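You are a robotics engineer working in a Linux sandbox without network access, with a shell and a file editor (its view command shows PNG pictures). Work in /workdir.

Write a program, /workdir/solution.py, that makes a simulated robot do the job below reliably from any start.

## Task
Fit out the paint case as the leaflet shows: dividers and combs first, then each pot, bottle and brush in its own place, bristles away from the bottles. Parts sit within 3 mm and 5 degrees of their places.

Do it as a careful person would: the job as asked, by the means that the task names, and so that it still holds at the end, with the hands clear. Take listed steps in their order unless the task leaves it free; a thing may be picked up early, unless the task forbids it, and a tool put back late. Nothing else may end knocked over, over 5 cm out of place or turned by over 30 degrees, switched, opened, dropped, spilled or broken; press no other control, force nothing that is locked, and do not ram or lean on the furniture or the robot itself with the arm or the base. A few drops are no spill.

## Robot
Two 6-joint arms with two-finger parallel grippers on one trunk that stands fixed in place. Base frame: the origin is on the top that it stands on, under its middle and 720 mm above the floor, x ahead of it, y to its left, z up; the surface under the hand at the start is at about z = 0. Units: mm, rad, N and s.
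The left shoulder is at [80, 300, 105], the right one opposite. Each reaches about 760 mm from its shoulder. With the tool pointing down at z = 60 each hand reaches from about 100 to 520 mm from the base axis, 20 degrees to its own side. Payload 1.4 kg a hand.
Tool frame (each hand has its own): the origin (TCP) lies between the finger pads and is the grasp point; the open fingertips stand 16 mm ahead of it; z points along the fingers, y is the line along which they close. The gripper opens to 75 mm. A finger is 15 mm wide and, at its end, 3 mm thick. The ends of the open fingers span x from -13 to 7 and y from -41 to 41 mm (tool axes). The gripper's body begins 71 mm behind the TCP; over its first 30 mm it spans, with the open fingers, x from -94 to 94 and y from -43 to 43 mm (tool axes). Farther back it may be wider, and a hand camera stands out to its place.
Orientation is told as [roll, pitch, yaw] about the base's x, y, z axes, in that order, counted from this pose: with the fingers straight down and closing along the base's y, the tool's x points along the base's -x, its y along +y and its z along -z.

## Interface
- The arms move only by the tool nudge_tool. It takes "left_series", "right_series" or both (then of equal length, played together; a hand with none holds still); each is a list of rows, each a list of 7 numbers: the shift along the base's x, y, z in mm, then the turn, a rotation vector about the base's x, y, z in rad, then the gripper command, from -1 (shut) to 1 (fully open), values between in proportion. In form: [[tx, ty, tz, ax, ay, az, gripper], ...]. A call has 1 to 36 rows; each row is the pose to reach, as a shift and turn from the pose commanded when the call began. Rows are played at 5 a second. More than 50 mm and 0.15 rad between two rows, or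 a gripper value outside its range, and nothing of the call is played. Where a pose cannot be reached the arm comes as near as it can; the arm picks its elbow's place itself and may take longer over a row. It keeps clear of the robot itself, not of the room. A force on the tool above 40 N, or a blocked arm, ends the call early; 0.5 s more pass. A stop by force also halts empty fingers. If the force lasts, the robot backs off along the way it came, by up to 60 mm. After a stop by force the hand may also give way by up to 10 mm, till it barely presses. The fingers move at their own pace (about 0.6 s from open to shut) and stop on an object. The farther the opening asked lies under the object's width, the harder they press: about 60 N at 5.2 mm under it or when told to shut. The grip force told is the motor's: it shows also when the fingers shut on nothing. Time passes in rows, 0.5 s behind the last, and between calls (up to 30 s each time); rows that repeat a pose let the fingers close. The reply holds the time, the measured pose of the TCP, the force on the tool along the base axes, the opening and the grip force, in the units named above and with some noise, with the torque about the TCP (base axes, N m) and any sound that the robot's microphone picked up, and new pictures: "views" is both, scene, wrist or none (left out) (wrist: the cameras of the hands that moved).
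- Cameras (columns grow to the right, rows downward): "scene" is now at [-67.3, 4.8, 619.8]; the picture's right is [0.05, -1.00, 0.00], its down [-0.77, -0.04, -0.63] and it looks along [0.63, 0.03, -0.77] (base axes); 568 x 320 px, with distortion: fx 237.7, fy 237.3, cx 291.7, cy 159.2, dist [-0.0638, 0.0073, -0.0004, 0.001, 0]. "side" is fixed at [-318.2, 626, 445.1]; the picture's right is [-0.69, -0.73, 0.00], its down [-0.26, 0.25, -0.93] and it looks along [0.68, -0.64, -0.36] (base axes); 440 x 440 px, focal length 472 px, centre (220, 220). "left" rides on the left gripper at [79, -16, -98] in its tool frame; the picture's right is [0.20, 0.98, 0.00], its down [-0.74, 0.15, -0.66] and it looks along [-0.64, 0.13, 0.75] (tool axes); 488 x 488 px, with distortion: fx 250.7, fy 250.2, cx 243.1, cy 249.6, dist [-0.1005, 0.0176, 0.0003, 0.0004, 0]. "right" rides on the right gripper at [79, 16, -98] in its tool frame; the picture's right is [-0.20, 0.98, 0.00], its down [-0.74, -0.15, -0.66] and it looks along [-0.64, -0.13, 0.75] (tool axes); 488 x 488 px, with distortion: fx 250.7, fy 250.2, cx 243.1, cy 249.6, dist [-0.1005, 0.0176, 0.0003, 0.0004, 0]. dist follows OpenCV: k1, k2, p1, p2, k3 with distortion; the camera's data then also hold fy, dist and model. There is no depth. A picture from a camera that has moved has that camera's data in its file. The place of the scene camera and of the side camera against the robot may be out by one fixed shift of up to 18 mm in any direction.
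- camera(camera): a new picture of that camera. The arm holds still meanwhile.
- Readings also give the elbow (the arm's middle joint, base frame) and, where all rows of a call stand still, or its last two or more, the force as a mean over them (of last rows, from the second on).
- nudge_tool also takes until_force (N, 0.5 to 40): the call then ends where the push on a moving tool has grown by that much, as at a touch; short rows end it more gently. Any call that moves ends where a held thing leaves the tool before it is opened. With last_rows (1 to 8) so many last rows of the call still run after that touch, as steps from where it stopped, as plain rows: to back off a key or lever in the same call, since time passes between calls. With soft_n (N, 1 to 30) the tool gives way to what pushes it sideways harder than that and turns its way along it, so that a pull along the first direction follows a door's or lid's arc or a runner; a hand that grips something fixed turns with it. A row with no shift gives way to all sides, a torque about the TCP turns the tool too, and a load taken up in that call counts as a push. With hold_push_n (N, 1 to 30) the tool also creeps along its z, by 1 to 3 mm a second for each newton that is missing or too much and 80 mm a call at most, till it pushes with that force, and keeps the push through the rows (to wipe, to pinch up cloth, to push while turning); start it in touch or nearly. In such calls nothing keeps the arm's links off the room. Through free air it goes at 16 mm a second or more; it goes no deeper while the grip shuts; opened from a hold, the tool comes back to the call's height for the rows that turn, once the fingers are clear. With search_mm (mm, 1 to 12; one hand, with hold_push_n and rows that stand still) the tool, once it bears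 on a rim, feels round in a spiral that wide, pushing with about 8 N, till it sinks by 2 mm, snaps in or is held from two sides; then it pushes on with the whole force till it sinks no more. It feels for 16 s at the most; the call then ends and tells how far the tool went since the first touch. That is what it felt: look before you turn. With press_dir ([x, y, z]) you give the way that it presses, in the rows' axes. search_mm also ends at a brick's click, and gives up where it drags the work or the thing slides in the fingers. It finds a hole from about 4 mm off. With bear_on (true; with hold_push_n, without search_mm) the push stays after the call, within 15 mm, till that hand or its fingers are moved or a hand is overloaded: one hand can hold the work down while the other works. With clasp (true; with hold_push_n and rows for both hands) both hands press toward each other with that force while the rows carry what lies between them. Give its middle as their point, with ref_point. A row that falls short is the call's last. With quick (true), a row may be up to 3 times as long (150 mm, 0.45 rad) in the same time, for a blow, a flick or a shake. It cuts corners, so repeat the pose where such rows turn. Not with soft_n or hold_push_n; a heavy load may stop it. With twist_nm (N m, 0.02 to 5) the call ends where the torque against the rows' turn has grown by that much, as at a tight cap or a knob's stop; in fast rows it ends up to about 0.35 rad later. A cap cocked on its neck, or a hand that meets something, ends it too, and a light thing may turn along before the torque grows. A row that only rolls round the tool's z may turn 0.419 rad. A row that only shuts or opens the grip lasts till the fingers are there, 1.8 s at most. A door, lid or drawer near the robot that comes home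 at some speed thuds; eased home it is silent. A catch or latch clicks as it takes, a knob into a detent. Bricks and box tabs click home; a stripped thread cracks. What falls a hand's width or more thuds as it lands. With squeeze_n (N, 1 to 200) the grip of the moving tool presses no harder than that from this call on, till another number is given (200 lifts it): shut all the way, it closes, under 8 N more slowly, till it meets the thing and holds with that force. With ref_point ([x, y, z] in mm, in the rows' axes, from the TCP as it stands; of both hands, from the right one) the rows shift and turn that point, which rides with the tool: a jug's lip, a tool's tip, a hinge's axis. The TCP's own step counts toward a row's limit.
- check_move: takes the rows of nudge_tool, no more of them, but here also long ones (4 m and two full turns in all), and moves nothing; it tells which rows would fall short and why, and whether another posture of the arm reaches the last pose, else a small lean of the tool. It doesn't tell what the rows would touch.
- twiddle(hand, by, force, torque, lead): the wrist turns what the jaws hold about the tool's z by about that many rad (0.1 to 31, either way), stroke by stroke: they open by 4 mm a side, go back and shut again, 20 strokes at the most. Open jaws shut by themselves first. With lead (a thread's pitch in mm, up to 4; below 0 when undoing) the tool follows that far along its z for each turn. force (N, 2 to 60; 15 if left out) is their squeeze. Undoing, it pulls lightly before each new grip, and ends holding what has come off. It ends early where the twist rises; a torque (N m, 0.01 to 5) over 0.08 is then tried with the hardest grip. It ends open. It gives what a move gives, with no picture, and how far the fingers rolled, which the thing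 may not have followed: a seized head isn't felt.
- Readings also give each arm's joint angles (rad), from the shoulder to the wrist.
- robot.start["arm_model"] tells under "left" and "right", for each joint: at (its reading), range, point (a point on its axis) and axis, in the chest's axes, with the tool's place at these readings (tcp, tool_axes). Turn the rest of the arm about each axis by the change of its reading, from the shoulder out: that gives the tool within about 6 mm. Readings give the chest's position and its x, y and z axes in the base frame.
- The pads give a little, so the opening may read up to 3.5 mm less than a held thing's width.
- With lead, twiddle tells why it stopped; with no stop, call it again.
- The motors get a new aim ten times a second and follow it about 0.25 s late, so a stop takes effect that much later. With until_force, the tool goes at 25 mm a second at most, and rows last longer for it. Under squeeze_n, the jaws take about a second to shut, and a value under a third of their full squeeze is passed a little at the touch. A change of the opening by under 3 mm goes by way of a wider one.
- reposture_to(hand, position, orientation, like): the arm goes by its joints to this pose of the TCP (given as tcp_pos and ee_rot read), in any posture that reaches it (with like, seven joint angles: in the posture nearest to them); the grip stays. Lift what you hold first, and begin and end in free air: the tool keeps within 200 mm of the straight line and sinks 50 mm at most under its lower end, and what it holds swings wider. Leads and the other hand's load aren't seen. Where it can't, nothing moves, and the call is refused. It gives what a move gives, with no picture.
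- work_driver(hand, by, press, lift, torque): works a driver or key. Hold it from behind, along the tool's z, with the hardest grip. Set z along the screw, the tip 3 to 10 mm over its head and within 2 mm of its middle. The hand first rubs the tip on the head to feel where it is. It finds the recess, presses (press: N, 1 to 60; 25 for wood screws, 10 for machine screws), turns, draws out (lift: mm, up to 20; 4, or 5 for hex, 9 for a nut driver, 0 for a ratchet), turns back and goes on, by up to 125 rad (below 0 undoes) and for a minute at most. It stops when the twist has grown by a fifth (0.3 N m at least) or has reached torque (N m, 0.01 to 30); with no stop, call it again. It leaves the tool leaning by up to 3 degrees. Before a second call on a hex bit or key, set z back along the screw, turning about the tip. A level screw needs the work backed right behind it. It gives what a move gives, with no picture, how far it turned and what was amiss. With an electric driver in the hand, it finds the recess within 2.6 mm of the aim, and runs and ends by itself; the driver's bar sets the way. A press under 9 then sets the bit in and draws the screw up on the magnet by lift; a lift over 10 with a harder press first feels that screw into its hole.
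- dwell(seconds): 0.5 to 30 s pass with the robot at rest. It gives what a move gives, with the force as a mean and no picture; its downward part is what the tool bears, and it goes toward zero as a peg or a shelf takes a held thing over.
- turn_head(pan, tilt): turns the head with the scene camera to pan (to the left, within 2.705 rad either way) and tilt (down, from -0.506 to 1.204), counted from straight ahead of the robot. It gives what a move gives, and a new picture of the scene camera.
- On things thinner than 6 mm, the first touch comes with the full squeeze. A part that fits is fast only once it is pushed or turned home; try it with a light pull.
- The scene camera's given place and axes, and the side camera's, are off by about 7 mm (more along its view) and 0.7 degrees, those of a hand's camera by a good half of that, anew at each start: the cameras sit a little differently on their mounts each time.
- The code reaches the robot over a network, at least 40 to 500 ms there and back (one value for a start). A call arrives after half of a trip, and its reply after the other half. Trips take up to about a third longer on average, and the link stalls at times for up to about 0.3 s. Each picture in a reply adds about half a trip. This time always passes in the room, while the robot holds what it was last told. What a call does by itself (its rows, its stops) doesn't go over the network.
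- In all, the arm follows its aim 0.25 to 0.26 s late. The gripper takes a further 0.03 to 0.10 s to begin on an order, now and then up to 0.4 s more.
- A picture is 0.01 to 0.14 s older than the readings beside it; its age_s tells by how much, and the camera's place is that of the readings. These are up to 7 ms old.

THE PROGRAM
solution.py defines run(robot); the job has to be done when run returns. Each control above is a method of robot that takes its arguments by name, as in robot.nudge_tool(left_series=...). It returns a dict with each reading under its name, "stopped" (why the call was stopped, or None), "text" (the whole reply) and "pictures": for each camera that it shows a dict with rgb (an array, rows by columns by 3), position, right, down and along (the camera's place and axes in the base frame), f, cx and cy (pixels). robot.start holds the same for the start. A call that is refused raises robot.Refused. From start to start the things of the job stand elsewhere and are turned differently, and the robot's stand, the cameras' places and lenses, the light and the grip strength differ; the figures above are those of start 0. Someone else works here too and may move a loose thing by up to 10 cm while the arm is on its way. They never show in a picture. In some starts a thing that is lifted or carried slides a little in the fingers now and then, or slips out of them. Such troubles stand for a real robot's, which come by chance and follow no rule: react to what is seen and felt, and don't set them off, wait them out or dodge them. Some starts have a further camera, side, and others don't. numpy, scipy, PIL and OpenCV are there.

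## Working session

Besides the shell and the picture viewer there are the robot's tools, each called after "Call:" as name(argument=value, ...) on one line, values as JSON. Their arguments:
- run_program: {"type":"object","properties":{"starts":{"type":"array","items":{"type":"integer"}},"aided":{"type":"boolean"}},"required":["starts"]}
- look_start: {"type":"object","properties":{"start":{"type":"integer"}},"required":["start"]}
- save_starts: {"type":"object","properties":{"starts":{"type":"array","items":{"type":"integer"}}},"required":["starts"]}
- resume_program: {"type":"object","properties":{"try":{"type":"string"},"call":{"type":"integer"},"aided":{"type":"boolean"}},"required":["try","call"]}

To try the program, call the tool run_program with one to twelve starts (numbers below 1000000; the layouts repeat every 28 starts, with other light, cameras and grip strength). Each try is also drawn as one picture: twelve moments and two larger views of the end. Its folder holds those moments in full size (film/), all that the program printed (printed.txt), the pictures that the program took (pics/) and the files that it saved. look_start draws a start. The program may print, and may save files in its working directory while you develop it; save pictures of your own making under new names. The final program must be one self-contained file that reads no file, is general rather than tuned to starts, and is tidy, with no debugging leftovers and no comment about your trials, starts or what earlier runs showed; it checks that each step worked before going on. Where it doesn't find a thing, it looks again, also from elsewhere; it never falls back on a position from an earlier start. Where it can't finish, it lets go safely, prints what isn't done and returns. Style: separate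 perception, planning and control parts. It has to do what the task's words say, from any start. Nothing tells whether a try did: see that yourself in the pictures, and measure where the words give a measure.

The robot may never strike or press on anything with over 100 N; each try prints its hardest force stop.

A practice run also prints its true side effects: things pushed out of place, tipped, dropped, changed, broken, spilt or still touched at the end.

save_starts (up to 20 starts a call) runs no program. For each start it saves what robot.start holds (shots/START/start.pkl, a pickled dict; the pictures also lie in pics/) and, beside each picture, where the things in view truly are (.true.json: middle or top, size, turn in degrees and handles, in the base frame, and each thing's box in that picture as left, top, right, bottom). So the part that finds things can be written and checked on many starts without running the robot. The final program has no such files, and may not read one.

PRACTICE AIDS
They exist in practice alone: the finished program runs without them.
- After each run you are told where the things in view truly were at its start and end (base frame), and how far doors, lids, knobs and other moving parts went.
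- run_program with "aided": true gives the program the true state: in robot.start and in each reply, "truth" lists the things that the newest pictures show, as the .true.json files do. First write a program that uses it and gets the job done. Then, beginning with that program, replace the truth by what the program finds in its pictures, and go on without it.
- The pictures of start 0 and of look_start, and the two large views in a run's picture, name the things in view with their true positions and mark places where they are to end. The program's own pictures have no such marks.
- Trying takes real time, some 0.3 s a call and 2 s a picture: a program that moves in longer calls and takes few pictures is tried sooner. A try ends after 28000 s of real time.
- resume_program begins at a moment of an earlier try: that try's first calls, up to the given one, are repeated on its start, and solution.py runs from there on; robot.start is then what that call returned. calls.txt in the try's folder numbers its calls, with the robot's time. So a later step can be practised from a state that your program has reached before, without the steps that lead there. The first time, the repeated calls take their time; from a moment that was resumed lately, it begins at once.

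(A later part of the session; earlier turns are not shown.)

Call:
run_program(starts=[52,53,54,55,56,57,58,59,60,61,62,63], aided=false)

```text
start 52: the program ran to its end; ended at 2863 s after 4992 calls; force stops 0; side effects: none; picture: runs/038_start52/film.png
truly, at the start (base frame, mm): wooden paint case middle [316.0, 150.0, 22.0], turned -83.0 degrees; long divider middle [138.0, 150.0, 20.0], turned -90.0 degrees; short divider middle [349.0, 505.0, 20.0], turned -82.0 degrees; short divider middle [354.0, 469.0, 20.0], turned -82.0 degrees; short divider middle [359.0, 433.0, 20.0], turned -82.0 degrees; short divider middle [364.0, 398.0, 20.0], turned -82.0 degrees; short divider middle [370.0, 362.0, 20.0], turned -82.0 degrees; brush comb middle [177.0, 247.0, 15.0], turned -4.0 degrees; brush comb middle [32.0, 120.0, 15.0], turned -68.0 degrees; red paint pot middle [52.0, -150.0, 28.0], turned 51.0 degrees; orange paint pot middle [158.0, -165.0, 28.0], turned -147.0 degrees; yellow paint pot middle [173.0, -240.0, 28.0], turned -12.0 degrees; green paint pot middle [282.0, -184.0, 28.0], turned 109.0 degrees; blue paint pot middle [424.0, -212.0, 28.0], turned -158.0 degrees; purple paint pot middle [207.0, -61.0, 28.0], turned -136.0 degrees; oil bottle middle [342.0, -105.0, 37.0], turned -148.0 degrees
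truly, at the end (base frame, mm): wooden paint case middle [316.0, 150.0, 22.0], turned -83.0 degrees; long divider middle [353.0, 155.0, 27.0], turned -83.0 degrees; short divider middle [361.0, 247.0, 27.0], turned -84.0 degrees; short divider middle [366.0, 202.0, 27.0], turned -84.0 degrees; short divider middle [372.0, 157.0, 27.0], turned -84.0 degrees; short divider middle [377.0, 112.0, 27.0], turned -84.0 degrees; short divider middle [382.0, 67.0, 27.0], turned -83.0 degrees; brush comb middle [276.0, 206.0, 20.0], turned 97.0 degrees; brush comb middle [287.0, 111.0, 20.0], turned -83.0 degrees; red paint pot middle [363.0, 271.0, 40.0], turned 88.0 degrees; orange paint pot middle [369.0, 225.0, 40.0], turned -110.0 degrees; yellow paint pot middle [376.0, 178.0, 40.0], turned 38.0 degrees; green paint pot middle [382.0, 136.0, 40.0], turned 85.0 degrees; blue paint pot middle [384.0, 89.0, 40.0], turned -106.0 degrees; purple paint pot middle [392.0, 43.0, 40.0], turned -129.0 degrees; oil bottle middle [272.0, 34.0, 49.0], turned -126.0 degrees
Try 1: the left arm was stopped: out of reach.
Try 2: the red pot is out of reach.
Try 3: the red pot is out of reach.
Try 1: the red pot is out of reach.
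The paint case is fitted out.
calls 4992 wall 6900

start 53: the program ran to its end; ended at 1518 s after 666 calls; force stops 0; side effects: none; picture: runs/038_start53/film.png
truly, at the start (base frame, mm): wooden paint case middle [373.0, 5.0, 22.0], turned -86.0 degrees; long divider middle [184.0, 62.0, 20.0], turned -92.0 degrees; short divider middle [415.0, 379.0, 20.0], turned -74.0 degrees; short divider middle [425.0, 344.0, 20.0], turned -74.0 degrees; short divider middle [435.0, 310.0, 20.0], turned -74.0 degrees; short divider middle [445.0, 275.0, 20.0], turned -74.0 degrees; short divider middle [455.0, 241.0, 20.0], turned -74.0 degrees; brush comb middle [243.0, 54.0, 15.0], turned -5.0 degrees; brush comb middle [229.0, -80.0, 15.0], turned 20.0 degrees; red paint pot middle [520.0, -283.0, 28.0], turned 61.0 degrees; orange paint pot middle [184.0, -186.0, 28.0], turned -31.0 degrees; yellow paint pot middle [125.0, -93.0, 28.0], turned 175.0 degrees; green paint pot middle [391.0, -345.0, 28.0], turned 102.0 degrees; blue paint pot middle [118.0, -27.0, 28.0], turned -116.0 degrees; purple paint pot middle [312.0, -239.0, 28.0], turned -174.0 degrees; oil bottle middle [203.0, -321.0, 37.0], turned -88.0 degrees
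truly, at the end (base frame, mm): wooden paint case middle [371.0, 10.0, 22.0], turned -85.0 degrees; long divider middle [408.0, 13.0, 27.0], turned -85.0 degrees; short divider middle [419.0, 104.0, 27.0], turned -85.0 degrees; short divider middle [423.0, 59.0, 27.0], turned -85.0 degrees; short divider middle [427.0, 14.0, 27.0], turned -85.0 degrees; short divider middle [431.0, -30.0, 27.0], turned -85.0 degrees; short divider middle [435.0, -76.0, 27.0], turned -85.0 degrees; brush comb middle [342.0, -28.0, 20.0], turned -85.0 degrees; brush comb middle [334.0, 67.0, 20.0], turned 95.0 degrees; red paint pot middle [423.0, 128.0, 40.0], turned 112.0 degrees; orange paint pot middle [427.0, 82.0, 40.0], turned -11.0 degrees; yellow paint pot middle [433.0, 38.0, 40.0], turned -134.0 degrees; green paint pot middle [435.0, -6.0, 40.0], turned 168.0 degrees; blue paint pot middle [439.0, -51.0, 40.0], turned 144.0 degrees; purple paint pot middle [443.0, -97.0, 40.0], turned -123.0 degrees; oil bottle middle [323.0, -105.0, 49.0], turned 113.0 degrees
Try 1: the orange pot isn't in its place.
Try 1: the blue pot isn't in its place.
Try 1: the black brush isn't in its place.
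The paint case is fitted out.
calls 666 wall 2347

start 54: the program ran to its end; ended at 1802 s after 725 calls; force stops 0; side effects: none; picture: runs/038_start54/film.png
truly, at the start (base frame, mm): wooden paint case middle [344.0, 118.0, 22.0], turned -90.0 degrees; long divider middle [198.0, 140.0, 20.0], turned -104.0 degrees; short divider middle [483.0, 491.0, 20.0], turned -121.0 degrees; short divider middle [464.0, 460.0, 20.0], turned -121.0 degrees; short divider middle [446.0, 429.0, 20.0], turned -121.0 degrees; short divider middle [427.0, 398.0, 20.0], turned -121.0 degrees; short divider middle [408.0, 367.0, 20.0], turned -121.0 degrees; brush comb middle [96.0, 75.0, 15.0], turned -47.0 degrees; brush comb middle [117.0, -138.0, 15.0], turned 173.0 degrees; red paint pot middle [351.0, -258.0, 28.0], turned -95.0 degrees; orange paint pot middle [378.0, -148.0, 28.0], turned -2.0 degrees; yellow paint pot middle [572.0, -198.0, 28.0], turned 102.0 degrees; green paint pot middle [228.0, -315.0, 28.0], turned -116.0 degrees; blue paint pot middle [288.0, -215.0, 28.0], turned 172.0 degrees; purple paint pot middle [360.0, -319.0, 28.0], turned -6.0 degrees; oil bottle middle [136.0, -53.0, 37.0], turned 67.0 degrees
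truly, at the end (base frame, mm): wooden paint case middle [344.0, 118.0, 22.0], turned -90.0 degrees; long divider middle [381.0, 117.0, 27.0], turned -90.0 degrees; short divider middle [399.0, 208.0, 27.0], turned -89.0 degrees; short divider middle [399.0, 163.0, 27.0], turned -89.0 degrees; short divider middle [399.0, 118.0, 27.0], turned -90.0 degrees; short divider middle [399.0, 72.0, 27.0], turned -89.0 degrees; short divider middle [400.0, 28.0, 27.0], turned -90.0 degrees; brush comb middle [310.0, 177.0, 20.0], turned 90.0 degrees; brush comb middle [310.0, 83.0, 20.0], turned -90.0 degrees; red paint pot middle [405.0, 231.0, 40.0], turned -94.0 degrees; orange paint pot middle [407.0, 186.0, 40.0], turned -2.0 degrees; yellow paint pot middle [407.0, 140.0, 40.0], turned -35.0 degrees; green paint pot middle [405.0, 97.0, 40.0], turned 4.0 degrees; blue paint pot middle [407.0, 50.0, 40.0], turned -128.0 degrees; purple paint pot middle [406.0, 4.0, 40.0], turned 54.0 degrees; oil bottle middle [286.0, 7.0, 49.0], turned 8.0 degrees
Try 1: the red pot isn't in its place.
Try 1: the right arm was stopped: stopped in row 24 (right hand): the held thing left the tool; the commanded pose is now the measured one.
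The yellow pot slipped out of the fingers.
Try 1: the green pot isn't in its place.
Try 1: the blue brush doesn't go in.
The paint case is fitted out.
calls 725 wall 2610

start 55: the program ran to its end; ended at 2338 s after 1160 calls; force stops 0; side effects: none; picture: runs/038_start55/film.png
truly, at the start (base frame, mm): wooden paint case middle [371.0, -100.0, 22.0], turned -90.0 degrees; long divider middle [191.0, -128.0, 20.0], turned -91.0 degrees; short divider middle [396.0, 263.0, 20.0], turned -74.0 degrees; short divider middle [406.0, 229.0, 20.0], turned -74.0 degrees; short divider middle [416.0, 194.0, 20.0], turned -74.0 degrees; short divider middle [426.0, 160.0, 20.0], turned -74.0 degrees; short divider middle [436.0, 125.0, 20.0], turned -74.0 degrees; brush comb middle [232.0, -54.0, 15.0], turned -1.0 degrees; brush comb middle [222.0, -319.0, 15.0], turned -179.0 degrees; red paint pot middle [226.0, -424.0, 28.0], turned 57.0 degrees; orange paint pot middle [315.0, -500.0, 28.0], turned 102.0 degrees; yellow paint pot middle [274.0, -289.0, 28.0], turned 149.0 degrees; green paint pot middle [126.0, -447.0, 28.0], turned -78.0 degrees; blue paint pot middle [317.0, -377.0, 28.0], turned 63.0 degrees; purple paint pot middle [462.0, -492.0, 28.0], turned -128.0 degrees; oil bottle middle [389.0, -447.0, 37.0], turned 19.0 degrees
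truly, at the end (base frame, mm): wooden paint case middle [371.0, -104.0, 22.0], turned -90.0 degrees; long divider middle [408.0, -104.0, 27.0], turned 90.0 degrees; short divider middle [426.0, -14.0, 27.0], turned -90.0 degrees; short divider middle [426.0, -59.0, 27.0], turned -90.0 degrees; short divider middle [427.0, -103.0, 27.0], turned -90.0 degrees; short divider middle [427.0, -149.0, 27.0], turned -90.0 degrees; short divider middle [427.0, -194.0, 27.0], turned -90.0 degrees; brush comb middle [339.0, -139.0, 20.0], turned -89.0 degrees; brush comb middle [338.0, -44.0, 20.0], turned -90.0 degrees; red paint pot middle [433.0, 10.0, 40.0], turned 163.0 degrees; orange paint pot middle [433.0, -36.0, 40.0], turned -167.0 degrees; yellow paint pot middle [433.0, -81.0, 40.0], turned -106.0 degrees; green paint pot middle [433.0, -127.0, 40.0], turned 87.0 degrees; blue paint pot middle [434.0, -171.0, 40.0], turned 139.0 degrees; purple paint pot middle [435.0, -217.0, 40.0], turned -38.0 degrees; oil bottle middle [314.0, -215.0, 49.0], turned 17.0 degrees
Try 1: the right arm was stopped: stopped in row 10 (right hand): the held thing left the tool; the commanded pose is now the measured one.
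The brown bottle slipped out of the fingers.
Try 1: the right arm was stopped: stopped in row 10 (right hand): the held thing left the tool; the commanded pose is now the measured one.
The oil bottle slipped out of the fingers.
Try 1: the black brush is out of reach.
Try 2: the black brush is out of reach.
Try 1: the blue brush isn't in its place.
Try 2: the blue brush doesn't go in.
Try 3: there is no room to set the blue brush down.
Try 1: the red brush isn't in its place.
Try 1: the black brush wasn't gripped.
Try 2: the black brush is out of reach.
Try 3: the black brush is out of reach.
Try 1: the black brush is out of reach.
Try 2: the black brush is out of reach.
Not done: black brush.
calls 1160 wall 3352

start 56: the program ran to its end; ended at 1373 s after 654 calls; force stops 0; side effects: none; picture: runs/038_start56/film.png
truly, at the start (base frame, mm): wooden paint case middle [383.0, 7.0, 22.0], turned -88.0 degrees; long divider middle [189.0, 43.0, 20.0], turned -93.0 degrees; short divider middle [426.0, 330.0, 20.0], turned -84.0 degrees; short divider middle [430.0, 294.0, 20.0], turned -84.0 degrees; short divider middle [434.0, 258.0, 20.0], turned -84.0 degrees; short divider middle [438.0, 222.0, 20.0], turned -84.0 degrees; short divider middle [443.0, 187.0, 20.0], turned -84.0 degrees; brush comb middle [111.0, 72.0, 15.0], turned -2.0 degrees; brush comb middle [112.0, -105.0, 15.0], turned 3.0 degrees; red paint pot middle [178.0, -274.0, 28.0], turned -89.0 degrees; orange paint pot middle [167.0, -374.0, 28.0], turned 99.0 degrees; yellow paint pot middle [239.0, -142.0, 28.0], turned 76.0 degrees; green paint pot middle [427.0, -404.0, 28.0], turned 171.0 degrees; blue paint pot middle [126.0, -194.0, 28.0], turned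 4.0 degrees; purple paint pot middle [345.0, -276.0, 28.0], turned -94.0 degrees; oil bottle middle [436.0, -216.0, 37.0], turned 24.0 degrees
truly, at the end (base frame, mm): wooden paint case middle [384.0, 7.0, 22.0], turned -88.0 degrees; long divider middle [420.0, 8.0, 27.0], turned -88.0 degrees; short divider middle [436.0, 99.0, 27.0], turned -88.0 degrees; short divider middle [437.0, 54.0, 27.0], turned -88.0 degrees; short divider middle [439.0, 9.0, 27.0], turned -88.0 degrees; short divider middle [441.0, -36.0, 27.0], turned -88.0 degrees; short divider middle [442.0, -81.0, 27.0], turned -88.0 degrees; brush comb middle [348.0, 67.0, 20.0], turned 92.0 degrees; brush comb middle [352.0, -29.0, 20.0], turned 92.0 degrees; red paint pot middle [442.0, 124.0, 40.0], turned -53.0 degrees; orange paint pot middle [444.0, 78.0, 40.0], turned -94.0 degrees; yellow paint pot middle [445.0, 33.0, 40.0], turned 93.0 degrees; green paint pot middle [446.0, -13.0, 40.0], turned -111.0 degrees; blue paint pot middle [448.0, -59.0, 40.0], turned -84.0 degrees; purple paint pot middle [449.0, -103.0, 40.0], turned -32.0 degrees; oil bottle middle [329.0, -105.0, 49.0], turned 56.0 degrees
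Try 1: the right arm was stopped: stopped in row 16 (right hand): the held thing left the tool; the commanded pose is now the measured one.
The red pot slipped out of the fingers.
Try 1: the black brush isn't in its place.
The paint case is fitted out.
calls 654 wall 2231

start 57: the program ran to its end; ended at 1301 s after 572 calls; force stops 0; side effects: none; picture: runs/038_start57/film.png
truly, at the start (base frame, mm): wooden paint case middle [379.0, 325.0, 22.0], turned -92.0 degrees; long divider middle [197.0, 239.0, 20.0], turned -86.0 degrees; short divider middle [429.0, 679.0, 20.0], turned -101.0 degrees; short divider middle [423.0, 644.0, 20.0], turned -101.0 degrees; short divider middle [416.0, 608.0, 20.0], turned -101.0 degrees; short divider middle [409.0, 573.0, 20.0], turned -101.0 degrees; short divider middle [403.0, 538.0, 20.0], turned -101.0 degrees; brush comb middle [250.0, 376.0, 15.0], turned 5.0 degrees; brush comb middle [318.0, 117.0, 15.0], turned -127.0 degrees; red paint pot middle [129.0, 173.0, 28.0], turned 49.0 degrees; orange paint pot middle [248.0, -140.0, 28.0], turned 30.0 degrees; yellow paint pot middle [380.0, -57.0, 28.0], turned 151.0 degrees; green paint pot middle [435.0, 64.0, 28.0], turned 148.0 degrees; blue paint pot middle [448.0, -21.0, 28.0], turned -3.0 degrees; purple paint pot middle [314.0, -124.0, 28.0], turned -10.0 degrees; oil bottle middle [340.0, 21.0, 37.0], turned -81.0 degrees
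truly, at the end (base frame, mm): wooden paint case middle [379.0, 325.0, 22.0], turned -92.0 degrees; long divider middle [416.0, 323.0, 27.0], turned -92.0 degrees; short divider middle [438.0, 413.0, 27.0], turned -92.0 degrees; short divider middle [436.0, 368.0, 27.0], turned -92.0 degrees; short divider middle [435.0, 323.0, 27.0], turned -92.0 degrees; short divider middle [433.0, 278.0, 27.0], turned -92.0 degrees; short divider middle [432.0, 233.0, 27.0], turned -91.0 degrees; brush comb middle [345.0, 291.0, 20.0], turned -92.0 degrees; brush comb middle [348.0, 386.0, 20.0], turned -92.0 degrees; red paint pot middle [445.0, 437.0, 40.0], turned 33.0 degrees; orange paint pot middle [442.0, 391.0, 40.0], turned 43.0 degrees; yellow paint pot middle [441.0, 346.0, 40.0], turned 134.0 degrees; green paint pot middle [439.0, 300.0, 40.0], turned -124.0 degrees; blue paint pot middle [439.0, 256.0, 40.0], turned 101.0 degrees; purple paint pot middle [437.0, 210.0, 40.0], turned -147.0 degrees; oil bottle middle [317.0, 216.0, 49.0], turned 8.0 degrees
Try 1: the purple pot isn't in its place.
The paint case is fitted out.
calls 572 wall 1990

start 58: the program ran to its end; ended at 1266 s after 544 calls; force stops 0; side effects: none; picture: runs/038_start58/film.png
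truly, at the start (base frame, mm): wooden paint case middle [368.0, 196.0, 22.0], turned -94.0 degrees; long divider middle [200.0, 149.0, 20.0], turned -91.0 degrees; short divider middle [412.0, 559.0, 20.0], turned -83.0 degrees; short divider middle [416.0, 523.0, 20.0], turned -83.0 degrees; short divider middle [420.0, 487.0, 20.0], turned -83.0 degrees; short divider middle [425.0, 451.0, 20.0], turned -83.0 degrees; short divider middle [429.0, 416.0, 20.0], turned -83.0 degrees; brush comb middle [229.0, 291.0, 15.0], turned -4.0 degrees; brush comb middle [240.0, 130.0, 15.0], turned 0.0 degrees; red paint pot middle [252.0, -111.0, 28.0], turned 129.0 degrees; orange paint pot middle [535.0, -99.0, 28.0], turned -123.0 degrees; yellow paint pot middle [128.0, 75.0, 28.0], turned 153.0 degrees; green paint pot middle [229.0, -235.0, 28.0], turned 69.0 degrees; blue paint pot middle [329.0, -14.0, 28.0], turned 90.0 degrees; purple paint pot middle [505.0, -180.0, 28.0], turned 33.0 degrees; oil bottle middle [414.0, -205.0, 37.0], turned 10.0 degrees
truly, at the end (base frame, mm): wooden paint case middle [368.0, 196.0, 22.0], turned -95.0 degrees; long divider middle [405.0, 193.0, 27.0], turned -94.0 degrees; short divider middle [430.0, 281.0, 27.0], turned -95.0 degrees; short divider middle [427.0, 236.0, 27.0], turned -94.0 degrees; short divider middle [423.0, 191.0, 27.0], turned -95.0 degrees; short divider middle [420.0, 147.0, 27.0], turned -94.0 degrees; short divider middle [416.0, 102.0, 27.0], turned -94.0 degrees; brush comb middle [340.0, 259.0, 20.0], turned 85.0 degrees; brush comb middle [332.0, 163.0, 20.0], turned 85.0 degrees; red paint pot middle [438.0, 304.0, 40.0], turned 170.0 degrees; orange paint pot middle [434.0, 258.0, 40.0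], turned -157.0 degrees; yellow paint pot middle [432.0, 214.0, 40.0], turned 179.0 degrees; green paint pot middle [428.0, 169.0, 40.0], turned 50.0 degrees; blue paint pot middle [424.0, 125.0, 40.0], turned 72.0 degrees; purple paint pot middle [420.0, 77.0, 40.0], turned 88.0 degrees; oil bottle middle [301.0, 90.0, 49.0], turned 36.0 degrees
The paint case is fitted out.
calls 544 wall 1911

start 59: the program ran to its end; ended at 1668 s after 1025 calls; force stops 0; side effects: none; picture: runs/038_start59/film.png
truly, at the start (base frame, mm): wooden paint case middle [365.0, -111.0, 22.0], turned -91.0 degrees; long divider middle [151.0, -123.0, 20.0], turned -80.0 degrees; short divider middle [400.0, 230.0, 20.0], turned -90.0 degrees; short divider middle [400.0, 194.0, 20.0], turned -90.0 degrees; short divider middle [400.0, 158.0, 20.0], turned -90.0 degrees; short divider middle [400.0, 122.0, 20.0], turned -90.0 degrees; short divider middle [400.0, 86.0, 20.0], turned -90.0 degrees; brush comb middle [238.0, -23.0, 15.0], turned 0.0 degrees; brush comb middle [232.0, -201.0, 15.0], turned -165.0 degrees; red paint pot middle [253.0, -408.0, 28.0], turned -32.0 degrees; orange paint pot middle [364.0, -402.0, 28.0], turned -178.0 degrees; yellow paint pot middle [481.0, -525.0, 28.0], turned -149.0 degrees; green paint pot middle [388.0, -320.0, 28.0], turned -74.0 degrees; blue paint pot middle [261.0, -502.0, 28.0], turned 132.0 degrees; purple paint pot middle [125.0, -522.0, 28.0], turned -34.0 degrees; oil bottle middle [222.0, -307.0, 37.0], turned 73.0 degrees
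truly, at the end (base frame, mm): wooden paint case middle [366.0, -112.0, 22.0], turned -91.0 degrees; long divider middle [402.0, -111.0, 27.0], turned -91.0 degrees; short divider middle [422.0, -21.0, 27.0], turned -91.0 degrees; short divider middle [421.0, -67.0, 27.0], turned -91.0 degrees; short divider middle [421.0, -111.0, 27.0], turned -91.0 degrees; short divider middle [421.0, -157.0, 27.0], turned -91.0 degrees; short divider middle [420.0, -202.0, 27.0], turned -91.0 degrees; brush comb middle [333.0, -146.0, 20.0], turned -91.0 degrees; brush comb middle [334.0, -51.0, 20.0], turned 89.0 degrees; red paint pot middle [428.0, 3.0, 40.0], turned -2.0 degrees; orange paint pot middle [428.0, -44.0, 40.0], turned -89.0 degrees; yellow paint pot middle [429.0, -89.0, 40.0], turned -44.0 degrees; green paint pot middle [428.0, -134.0, 40.0], turned -14.0 degrees; blue paint pot middle [428.0, -179.0, 40.0], turned -124.0 degrees; purple paint pot middle [428.0, -225.0, 40.0], turned 101.0 degrees; oil bottle middle [306.0, -221.0, 49.0], turned 41.0 degrees
Try 1: the right arm can't reach.
Try 2: the short divider 4 is out of reach.
Try 1: the blue brush isn't in its place.
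Try 1: the green brush isn't in its place.
Try 1: the green brush isn't in its place.
The paint case is fitted out.
calls 1025 wall 2703

start 60: the program ran to its end; ended at 1538 s after 865 calls; force stops 0; side effects: none; picture: runs/038_start60/film.png
truly, at the start (base frame, mm): wooden paint case middle [324.0, 229.0, 22.0], turned -86.0 degrees; long divider middle [153.0, 149.0, 20.0], turned -90.0 degrees; short divider middle [368.0, 599.0, 20.0], turned -79.0 degrees; short divider middle [375.0, 564.0, 20.0], turned -79.0 degrees; short divider middle [381.0, 529.0, 20.0], turned -79.0 degrees; short divider middle [388.0, 493.0, 20.0], turned -79.0 degrees; short divider middle [395.0, 458.0, 20.0], turned -79.0 degrees; brush comb middle [183.0, 308.0, 15.0], turned 3.0 degrees; brush comb middle [108.0, 30.0, 15.0], turned 24.0 degrees; red paint pot middle [259.0, -59.0, 28.0], turned -151.0 degrees; orange paint pot middle [336.0, -65.0, 28.0], turned -106.0 degrees; yellow paint pot middle [348.0, 18.0, 28.0], turned -165.0 degrees; green paint pot middle [419.0, -179.0, 28.0], turned -118.0 degrees; blue paint pot middle [42.0, -164.0, 28.0], turned 115.0 degrees; purple paint pot middle [109.0, -130.0, 28.0], turned -35.0 degrees; oil bottle middle [12.0, 147.0, 37.0], turned 37.0 degrees
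truly, at the end (base frame, mm): wooden paint case middle [324.0, 229.0, 22.0], turned -86.0 degrees; long divider middle [361.0, 232.0, 27.0], turned -86.0 degrees; short divider middle [373.0, 323.0, 27.0], turned -86.0 degrees; short divider middle [376.0, 278.0, 27.0], turned -86.0 degrees; short divider middle [379.0, 233.0, 27.0], turned -86.0 degrees; short divider middle [383.0, 188.0, 27.0], turned -87.0 degrees; short divider middle [386.0, 143.0, 27.0], turned -86.0 degrees; brush comb middle [287.0, 287.0, 20.0], turned -86.0 degrees; brush comb middle [293.0, 192.0, 20.0], turned 94.0 degrees; red paint pot middle [380.0, 347.0, 40.0], turned -117.0 degrees; orange paint pot middle [381.0, 302.0, 40.0], turned -87.0 degrees; yellow paint pot middle [385.0, 257.0, 40.0], turned -175.0 degrees; green paint pot middle [389.0, 211.0, 40.0], turned -114.0 degrees; blue paint pot middle [391.0, 167.0, 40.0], turned 104.0 degrees; purple paint pot middle [393.0, 121.0, 40.0], turned 29.0 degrees; oil bottle middle [274.0, 114.0, 49.0], turned -48.0 degrees
The paint case is fitted out.
calls 865 wall 2639

start 61: the program ran to its end; ended at 1360 s after 618 calls; force stops 0; side effects: none; picture: runs/038_start61/film.png
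truly, at the start (base frame, mm): wooden paint case middle [367.0, 319.0, 22.0], turned -91.0 degrees; long divider middle [183.0, 232.0, 20.0], turned -81.0 degrees; short divider middle [394.0, 672.0, 20.0], turned -79.0 degrees; short divider middle [401.0, 637.0, 20.0], turned -79.0 degrees; short divider middle [408.0, 601.0, 20.0], turned -79.0 degrees; short divider middle [416.0, 566.0, 20.0], turned -79.0 degrees; short divider middle [423.0, 531.0, 20.0], turned -79.0 degrees; brush comb middle [238.0, 361.0, 15.0], turned 4.0 degrees; brush comb middle [117.0, 46.0, 15.0], turned 69.0 degrees; red paint pot middle [77.0, 136.0, 28.0], turned -36.0 degrees; orange paint pot middle [385.0, -59.0, 28.0], turned 88.0 degrees; yellow paint pot middle [320.0, -31.0, 28.0], turned -26.0 degrees; green paint pot middle [570.0, 39.0, 28.0], turned 44.0 degrees; blue paint pot middle [256.0, -68.0, 28.0], turned 7.0 degrees; purple paint pot middle [254.0, 135.0, 28.0], turned -99.0 degrees; oil bottle middle [132.0, -118.0, 37.0], turned 177.0 degrees
truly, at the end (base frame, mm): wooden paint case middle [367.0, 319.0, 22.0], turned -91.0 degrees; long divider middle [403.0, 319.0, 27.0], turned 89.0 degrees; short divider middle [423.0, 408.0, 27.0], turned -90.0 degrees; short divider middle [423.0, 363.0, 27.0], turned -90.0 degrees; short divider middle [422.0, 318.0, 27.0], turned -91.0 degrees; short divider middle [421.0, 274.0, 27.0], turned -91.0 degrees; short divider middle [421.0, 228.0, 27.0], turned -90.0 degrees; brush comb middle [334.0, 379.0, 20.0], turned -91.0 degrees; brush comb middle [333.0, 284.0, 20.0], turned 89.0 degrees; red paint pot middle [429.0, 430.0, 40.0], turned -22.0 degrees; orange paint pot middle [428.0, 386.0, 40.0],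 turned 110.0 degrees; yellow paint pot middle [428.0, 341.0, 40.0], turned -27.0 degrees; green paint pot middle [430.0, 296.0, 40.0], turned 118.0 degrees; blue paint pot middle [428.0, 252.0, 40.0], turned 126.0 degrees; purple paint pot middle [427.0, 206.0, 40.0], turned 5.0 degrees; oil bottle middle [307.0, 207.0, 49.0], turned -138.0 degrees
Try 1: the left arm was stopped: stopped in row 4 (left hand): the held thing left the tool; the commanded pose is now the measured one.
The orange pot slipped out of the fingers.
The paint case is fitted out.
calls 618 wall 2183

start 62: the program ran to its end; ended at 1366 s after 715 calls; force stops 0; side effects: none; picture: runs/038_start62/film.png
truly, at the start (base frame, mm): wooden paint case middle [382.0, 91.0, 22.0], turned -91.0 degrees; long divider middle [150.0, 135.0, 20.0], turned -85.0 degrees; short divider middle [424.0, 489.0, 20.0], turned -83.0 degrees; short divider middle [428.0, 453.0, 20.0], turned -83.0 degrees; short divider middle [432.0, 417.0, 20.0], turned -83.0 degrees; short divider middle [436.0, 382.0, 20.0], turned -83.0 degrees; short divider middle [441.0, 346.0, 20.0], turned -83.0 degrees; brush comb middle [217.0, 188.0, 15.0], turned -24.0 degrees; brush comb middle [241.0, 33.0, 15.0], turned 23.0 degrees; red paint pot middle [122.0, -60.0, 28.0], turned -171.0 degrees; orange paint pot middle [203.0, -93.0, 28.0], turned -67.0 degrees; yellow paint pot middle [36.0, -130.0, 28.0], turned -141.0 degrees; green paint pot middle [391.0, -297.0, 28.0], turned 132.0 degrees; blue paint pot middle [185.0, -155.0, 28.0], turned 15.0 degrees; purple paint pot middle [524.0, -175.0, 28.0], turned -44.0 degrees; oil bottle middle [278.0, -307.0, 37.0], turned 51.0 degrees
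truly, at the end (base frame, mm): wooden paint case middle [382.0, 91.0, 22.0], turned -92.0 degrees; long divider middle [419.0, 90.0, 27.0], turned -92.0 degrees; short divider middle [440.0, 179.0, 27.0], turned -92.0 degrees; short divider middle [439.0, 135.0, 27.0], turned -92.0 degrees; short divider middle [438.0, 89.0, 27.0], turned -92.0 degrees; short divider middle [436.0, 45.0, 27.0], turned -91.0 degrees; short divider middle [435.0, -1.0, 27.0], turned -91.0 degrees; brush comb middle [351.0, 152.0, 20.0], turned 88.0 degrees; brush comb middle [348.0, 57.0, 20.0], turned 88.0 degrees; red paint pot middle [448.0, 203.0, 40.0], turned -97.0 degrees; orange paint pot middle [445.0, 157.0, 40.0], turned -37.0 degrees; yellow paint pot middle [445.0, 111.0, 40.0], turned -67.0 degrees; green paint pot middle [445.0, 66.0, 40.0], turned -154.0 degrees; blue paint pot middle [444.0, 21.0, 40.0], turned 76.0 degrees; purple paint pot middle [441.0, -24.0, 40.0], turned 0.0 degrees; oil bottle middle [320.0, -18.0, 49.0], turned 125.0 degrees
Try 1: the orange pot isn't in its place.
Try 1: the yellow pot isn't in its place.
Try 1: the right arm was stopped: stopped in row 8 (right hand): the held thing left the tool; the commanded pose is now the measured one.
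The blue pot slipped out of the fingers.
Try 1: the red brush isn't in its place.
The paint case is fitted out.
calls 715 wall 2264

start 63: the program ran to its end; ended at 1543 s after 722 calls; force stops 0; side effects: none; picture: runs/038_start63/film.png
truly, at the start (base frame, mm): wooden paint case middle [371.0, 200.0, 22.0], turned -90.0 degrees; long divider middle [177.0, 152.0, 20.0], turned -89.0 degrees; short divider middle [414.0, 522.0, 20.0], turned -89.0 degrees; short divider middle [414.0, 486.0, 20.0], turned -89.0 degrees; short divider middle [415.0, 450.0, 20.0], turned -89.0 degrees; short divider middle [415.0, 414.0, 20.0], turned -89.0 degrees; short divider middle [415.0, 378.0, 20.0], turned -89.0 degrees; brush comb middle [236.0, 166.0, 15.0], turned -10.0 degrees; brush comb middle [80.0, 135.0, 15.0], turned -36.0 degrees; red paint pot middle [234.0, -158.0, 28.0], turned 169.0 degrees; orange paint pot middle [147.0, -62.0, 28.0], turned -104.0 degrees; yellow paint pot middle [224.0, -88.0, 28.0], turned -19.0 degrees; green paint pot middle [229.0, -24.0, 28.0], turned -170.0 degrees; blue paint pot middle [479.0, -37.0, 28.0], turned 92.0 degrees; purple paint pot middle [364.0, -17.0, 28.0], turned 78.0 degrees; oil bottle middle [370.0, -114.0, 37.0], turned 120.0 degrees
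truly, at the end (base frame, mm): wooden paint case middle [374.0, 199.0, 22.0], turned -91.0 degrees; long divider middle [411.0, 199.0, 27.0], turned -90.0 degrees; short divider middle [430.0, 288.0, 27.0], turned -90.0 degrees; short divider middle [429.0, 243.0, 27.0], turned -90.0 degrees; short divider middle [429.0, 198.0, 27.0], turned -90.0 degrees; short divider middle [429.0, 154.0, 27.0], turned -91.0 degrees; short divider middle [428.0, 108.0, 27.0], turned -91.0 degrees; brush comb middle [340.0, 164.0, 20.0], turned 89.0 degrees; brush comb middle [341.0, 259.0, 20.0], turned 89.0 degrees; red paint pot middle [437.0, 314.0, 40.0], turned -162.0 degrees; orange paint pot middle [436.0, 267.0, 40.0], turned -74.0 degrees; yellow paint pot middle [436.0, 222.0, 40.0], turned -19.0 degrees; green paint pot middle [437.0, 177.0, 40.0], turned 175.0 degrees; blue paint pot middle [435.0, 130.0, 40.0], turned 92.0 degrees; purple paint pot middle [436.0, 84.0, 40.0], turned 93.0 degrees; oil bottle middle [315.0, 89.0, 49.0], turned 135.0 degrees
Try 1: the left arm was stopped: stopped in row 9 (left hand): the held thing left the tool; the commanded pose is now the measured one.
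The comb 1 slipped out of the fingers.
Try 2: the comb 1 wasn't gripped.
The paint case is fitted out.
calls 722 wall 2518
```

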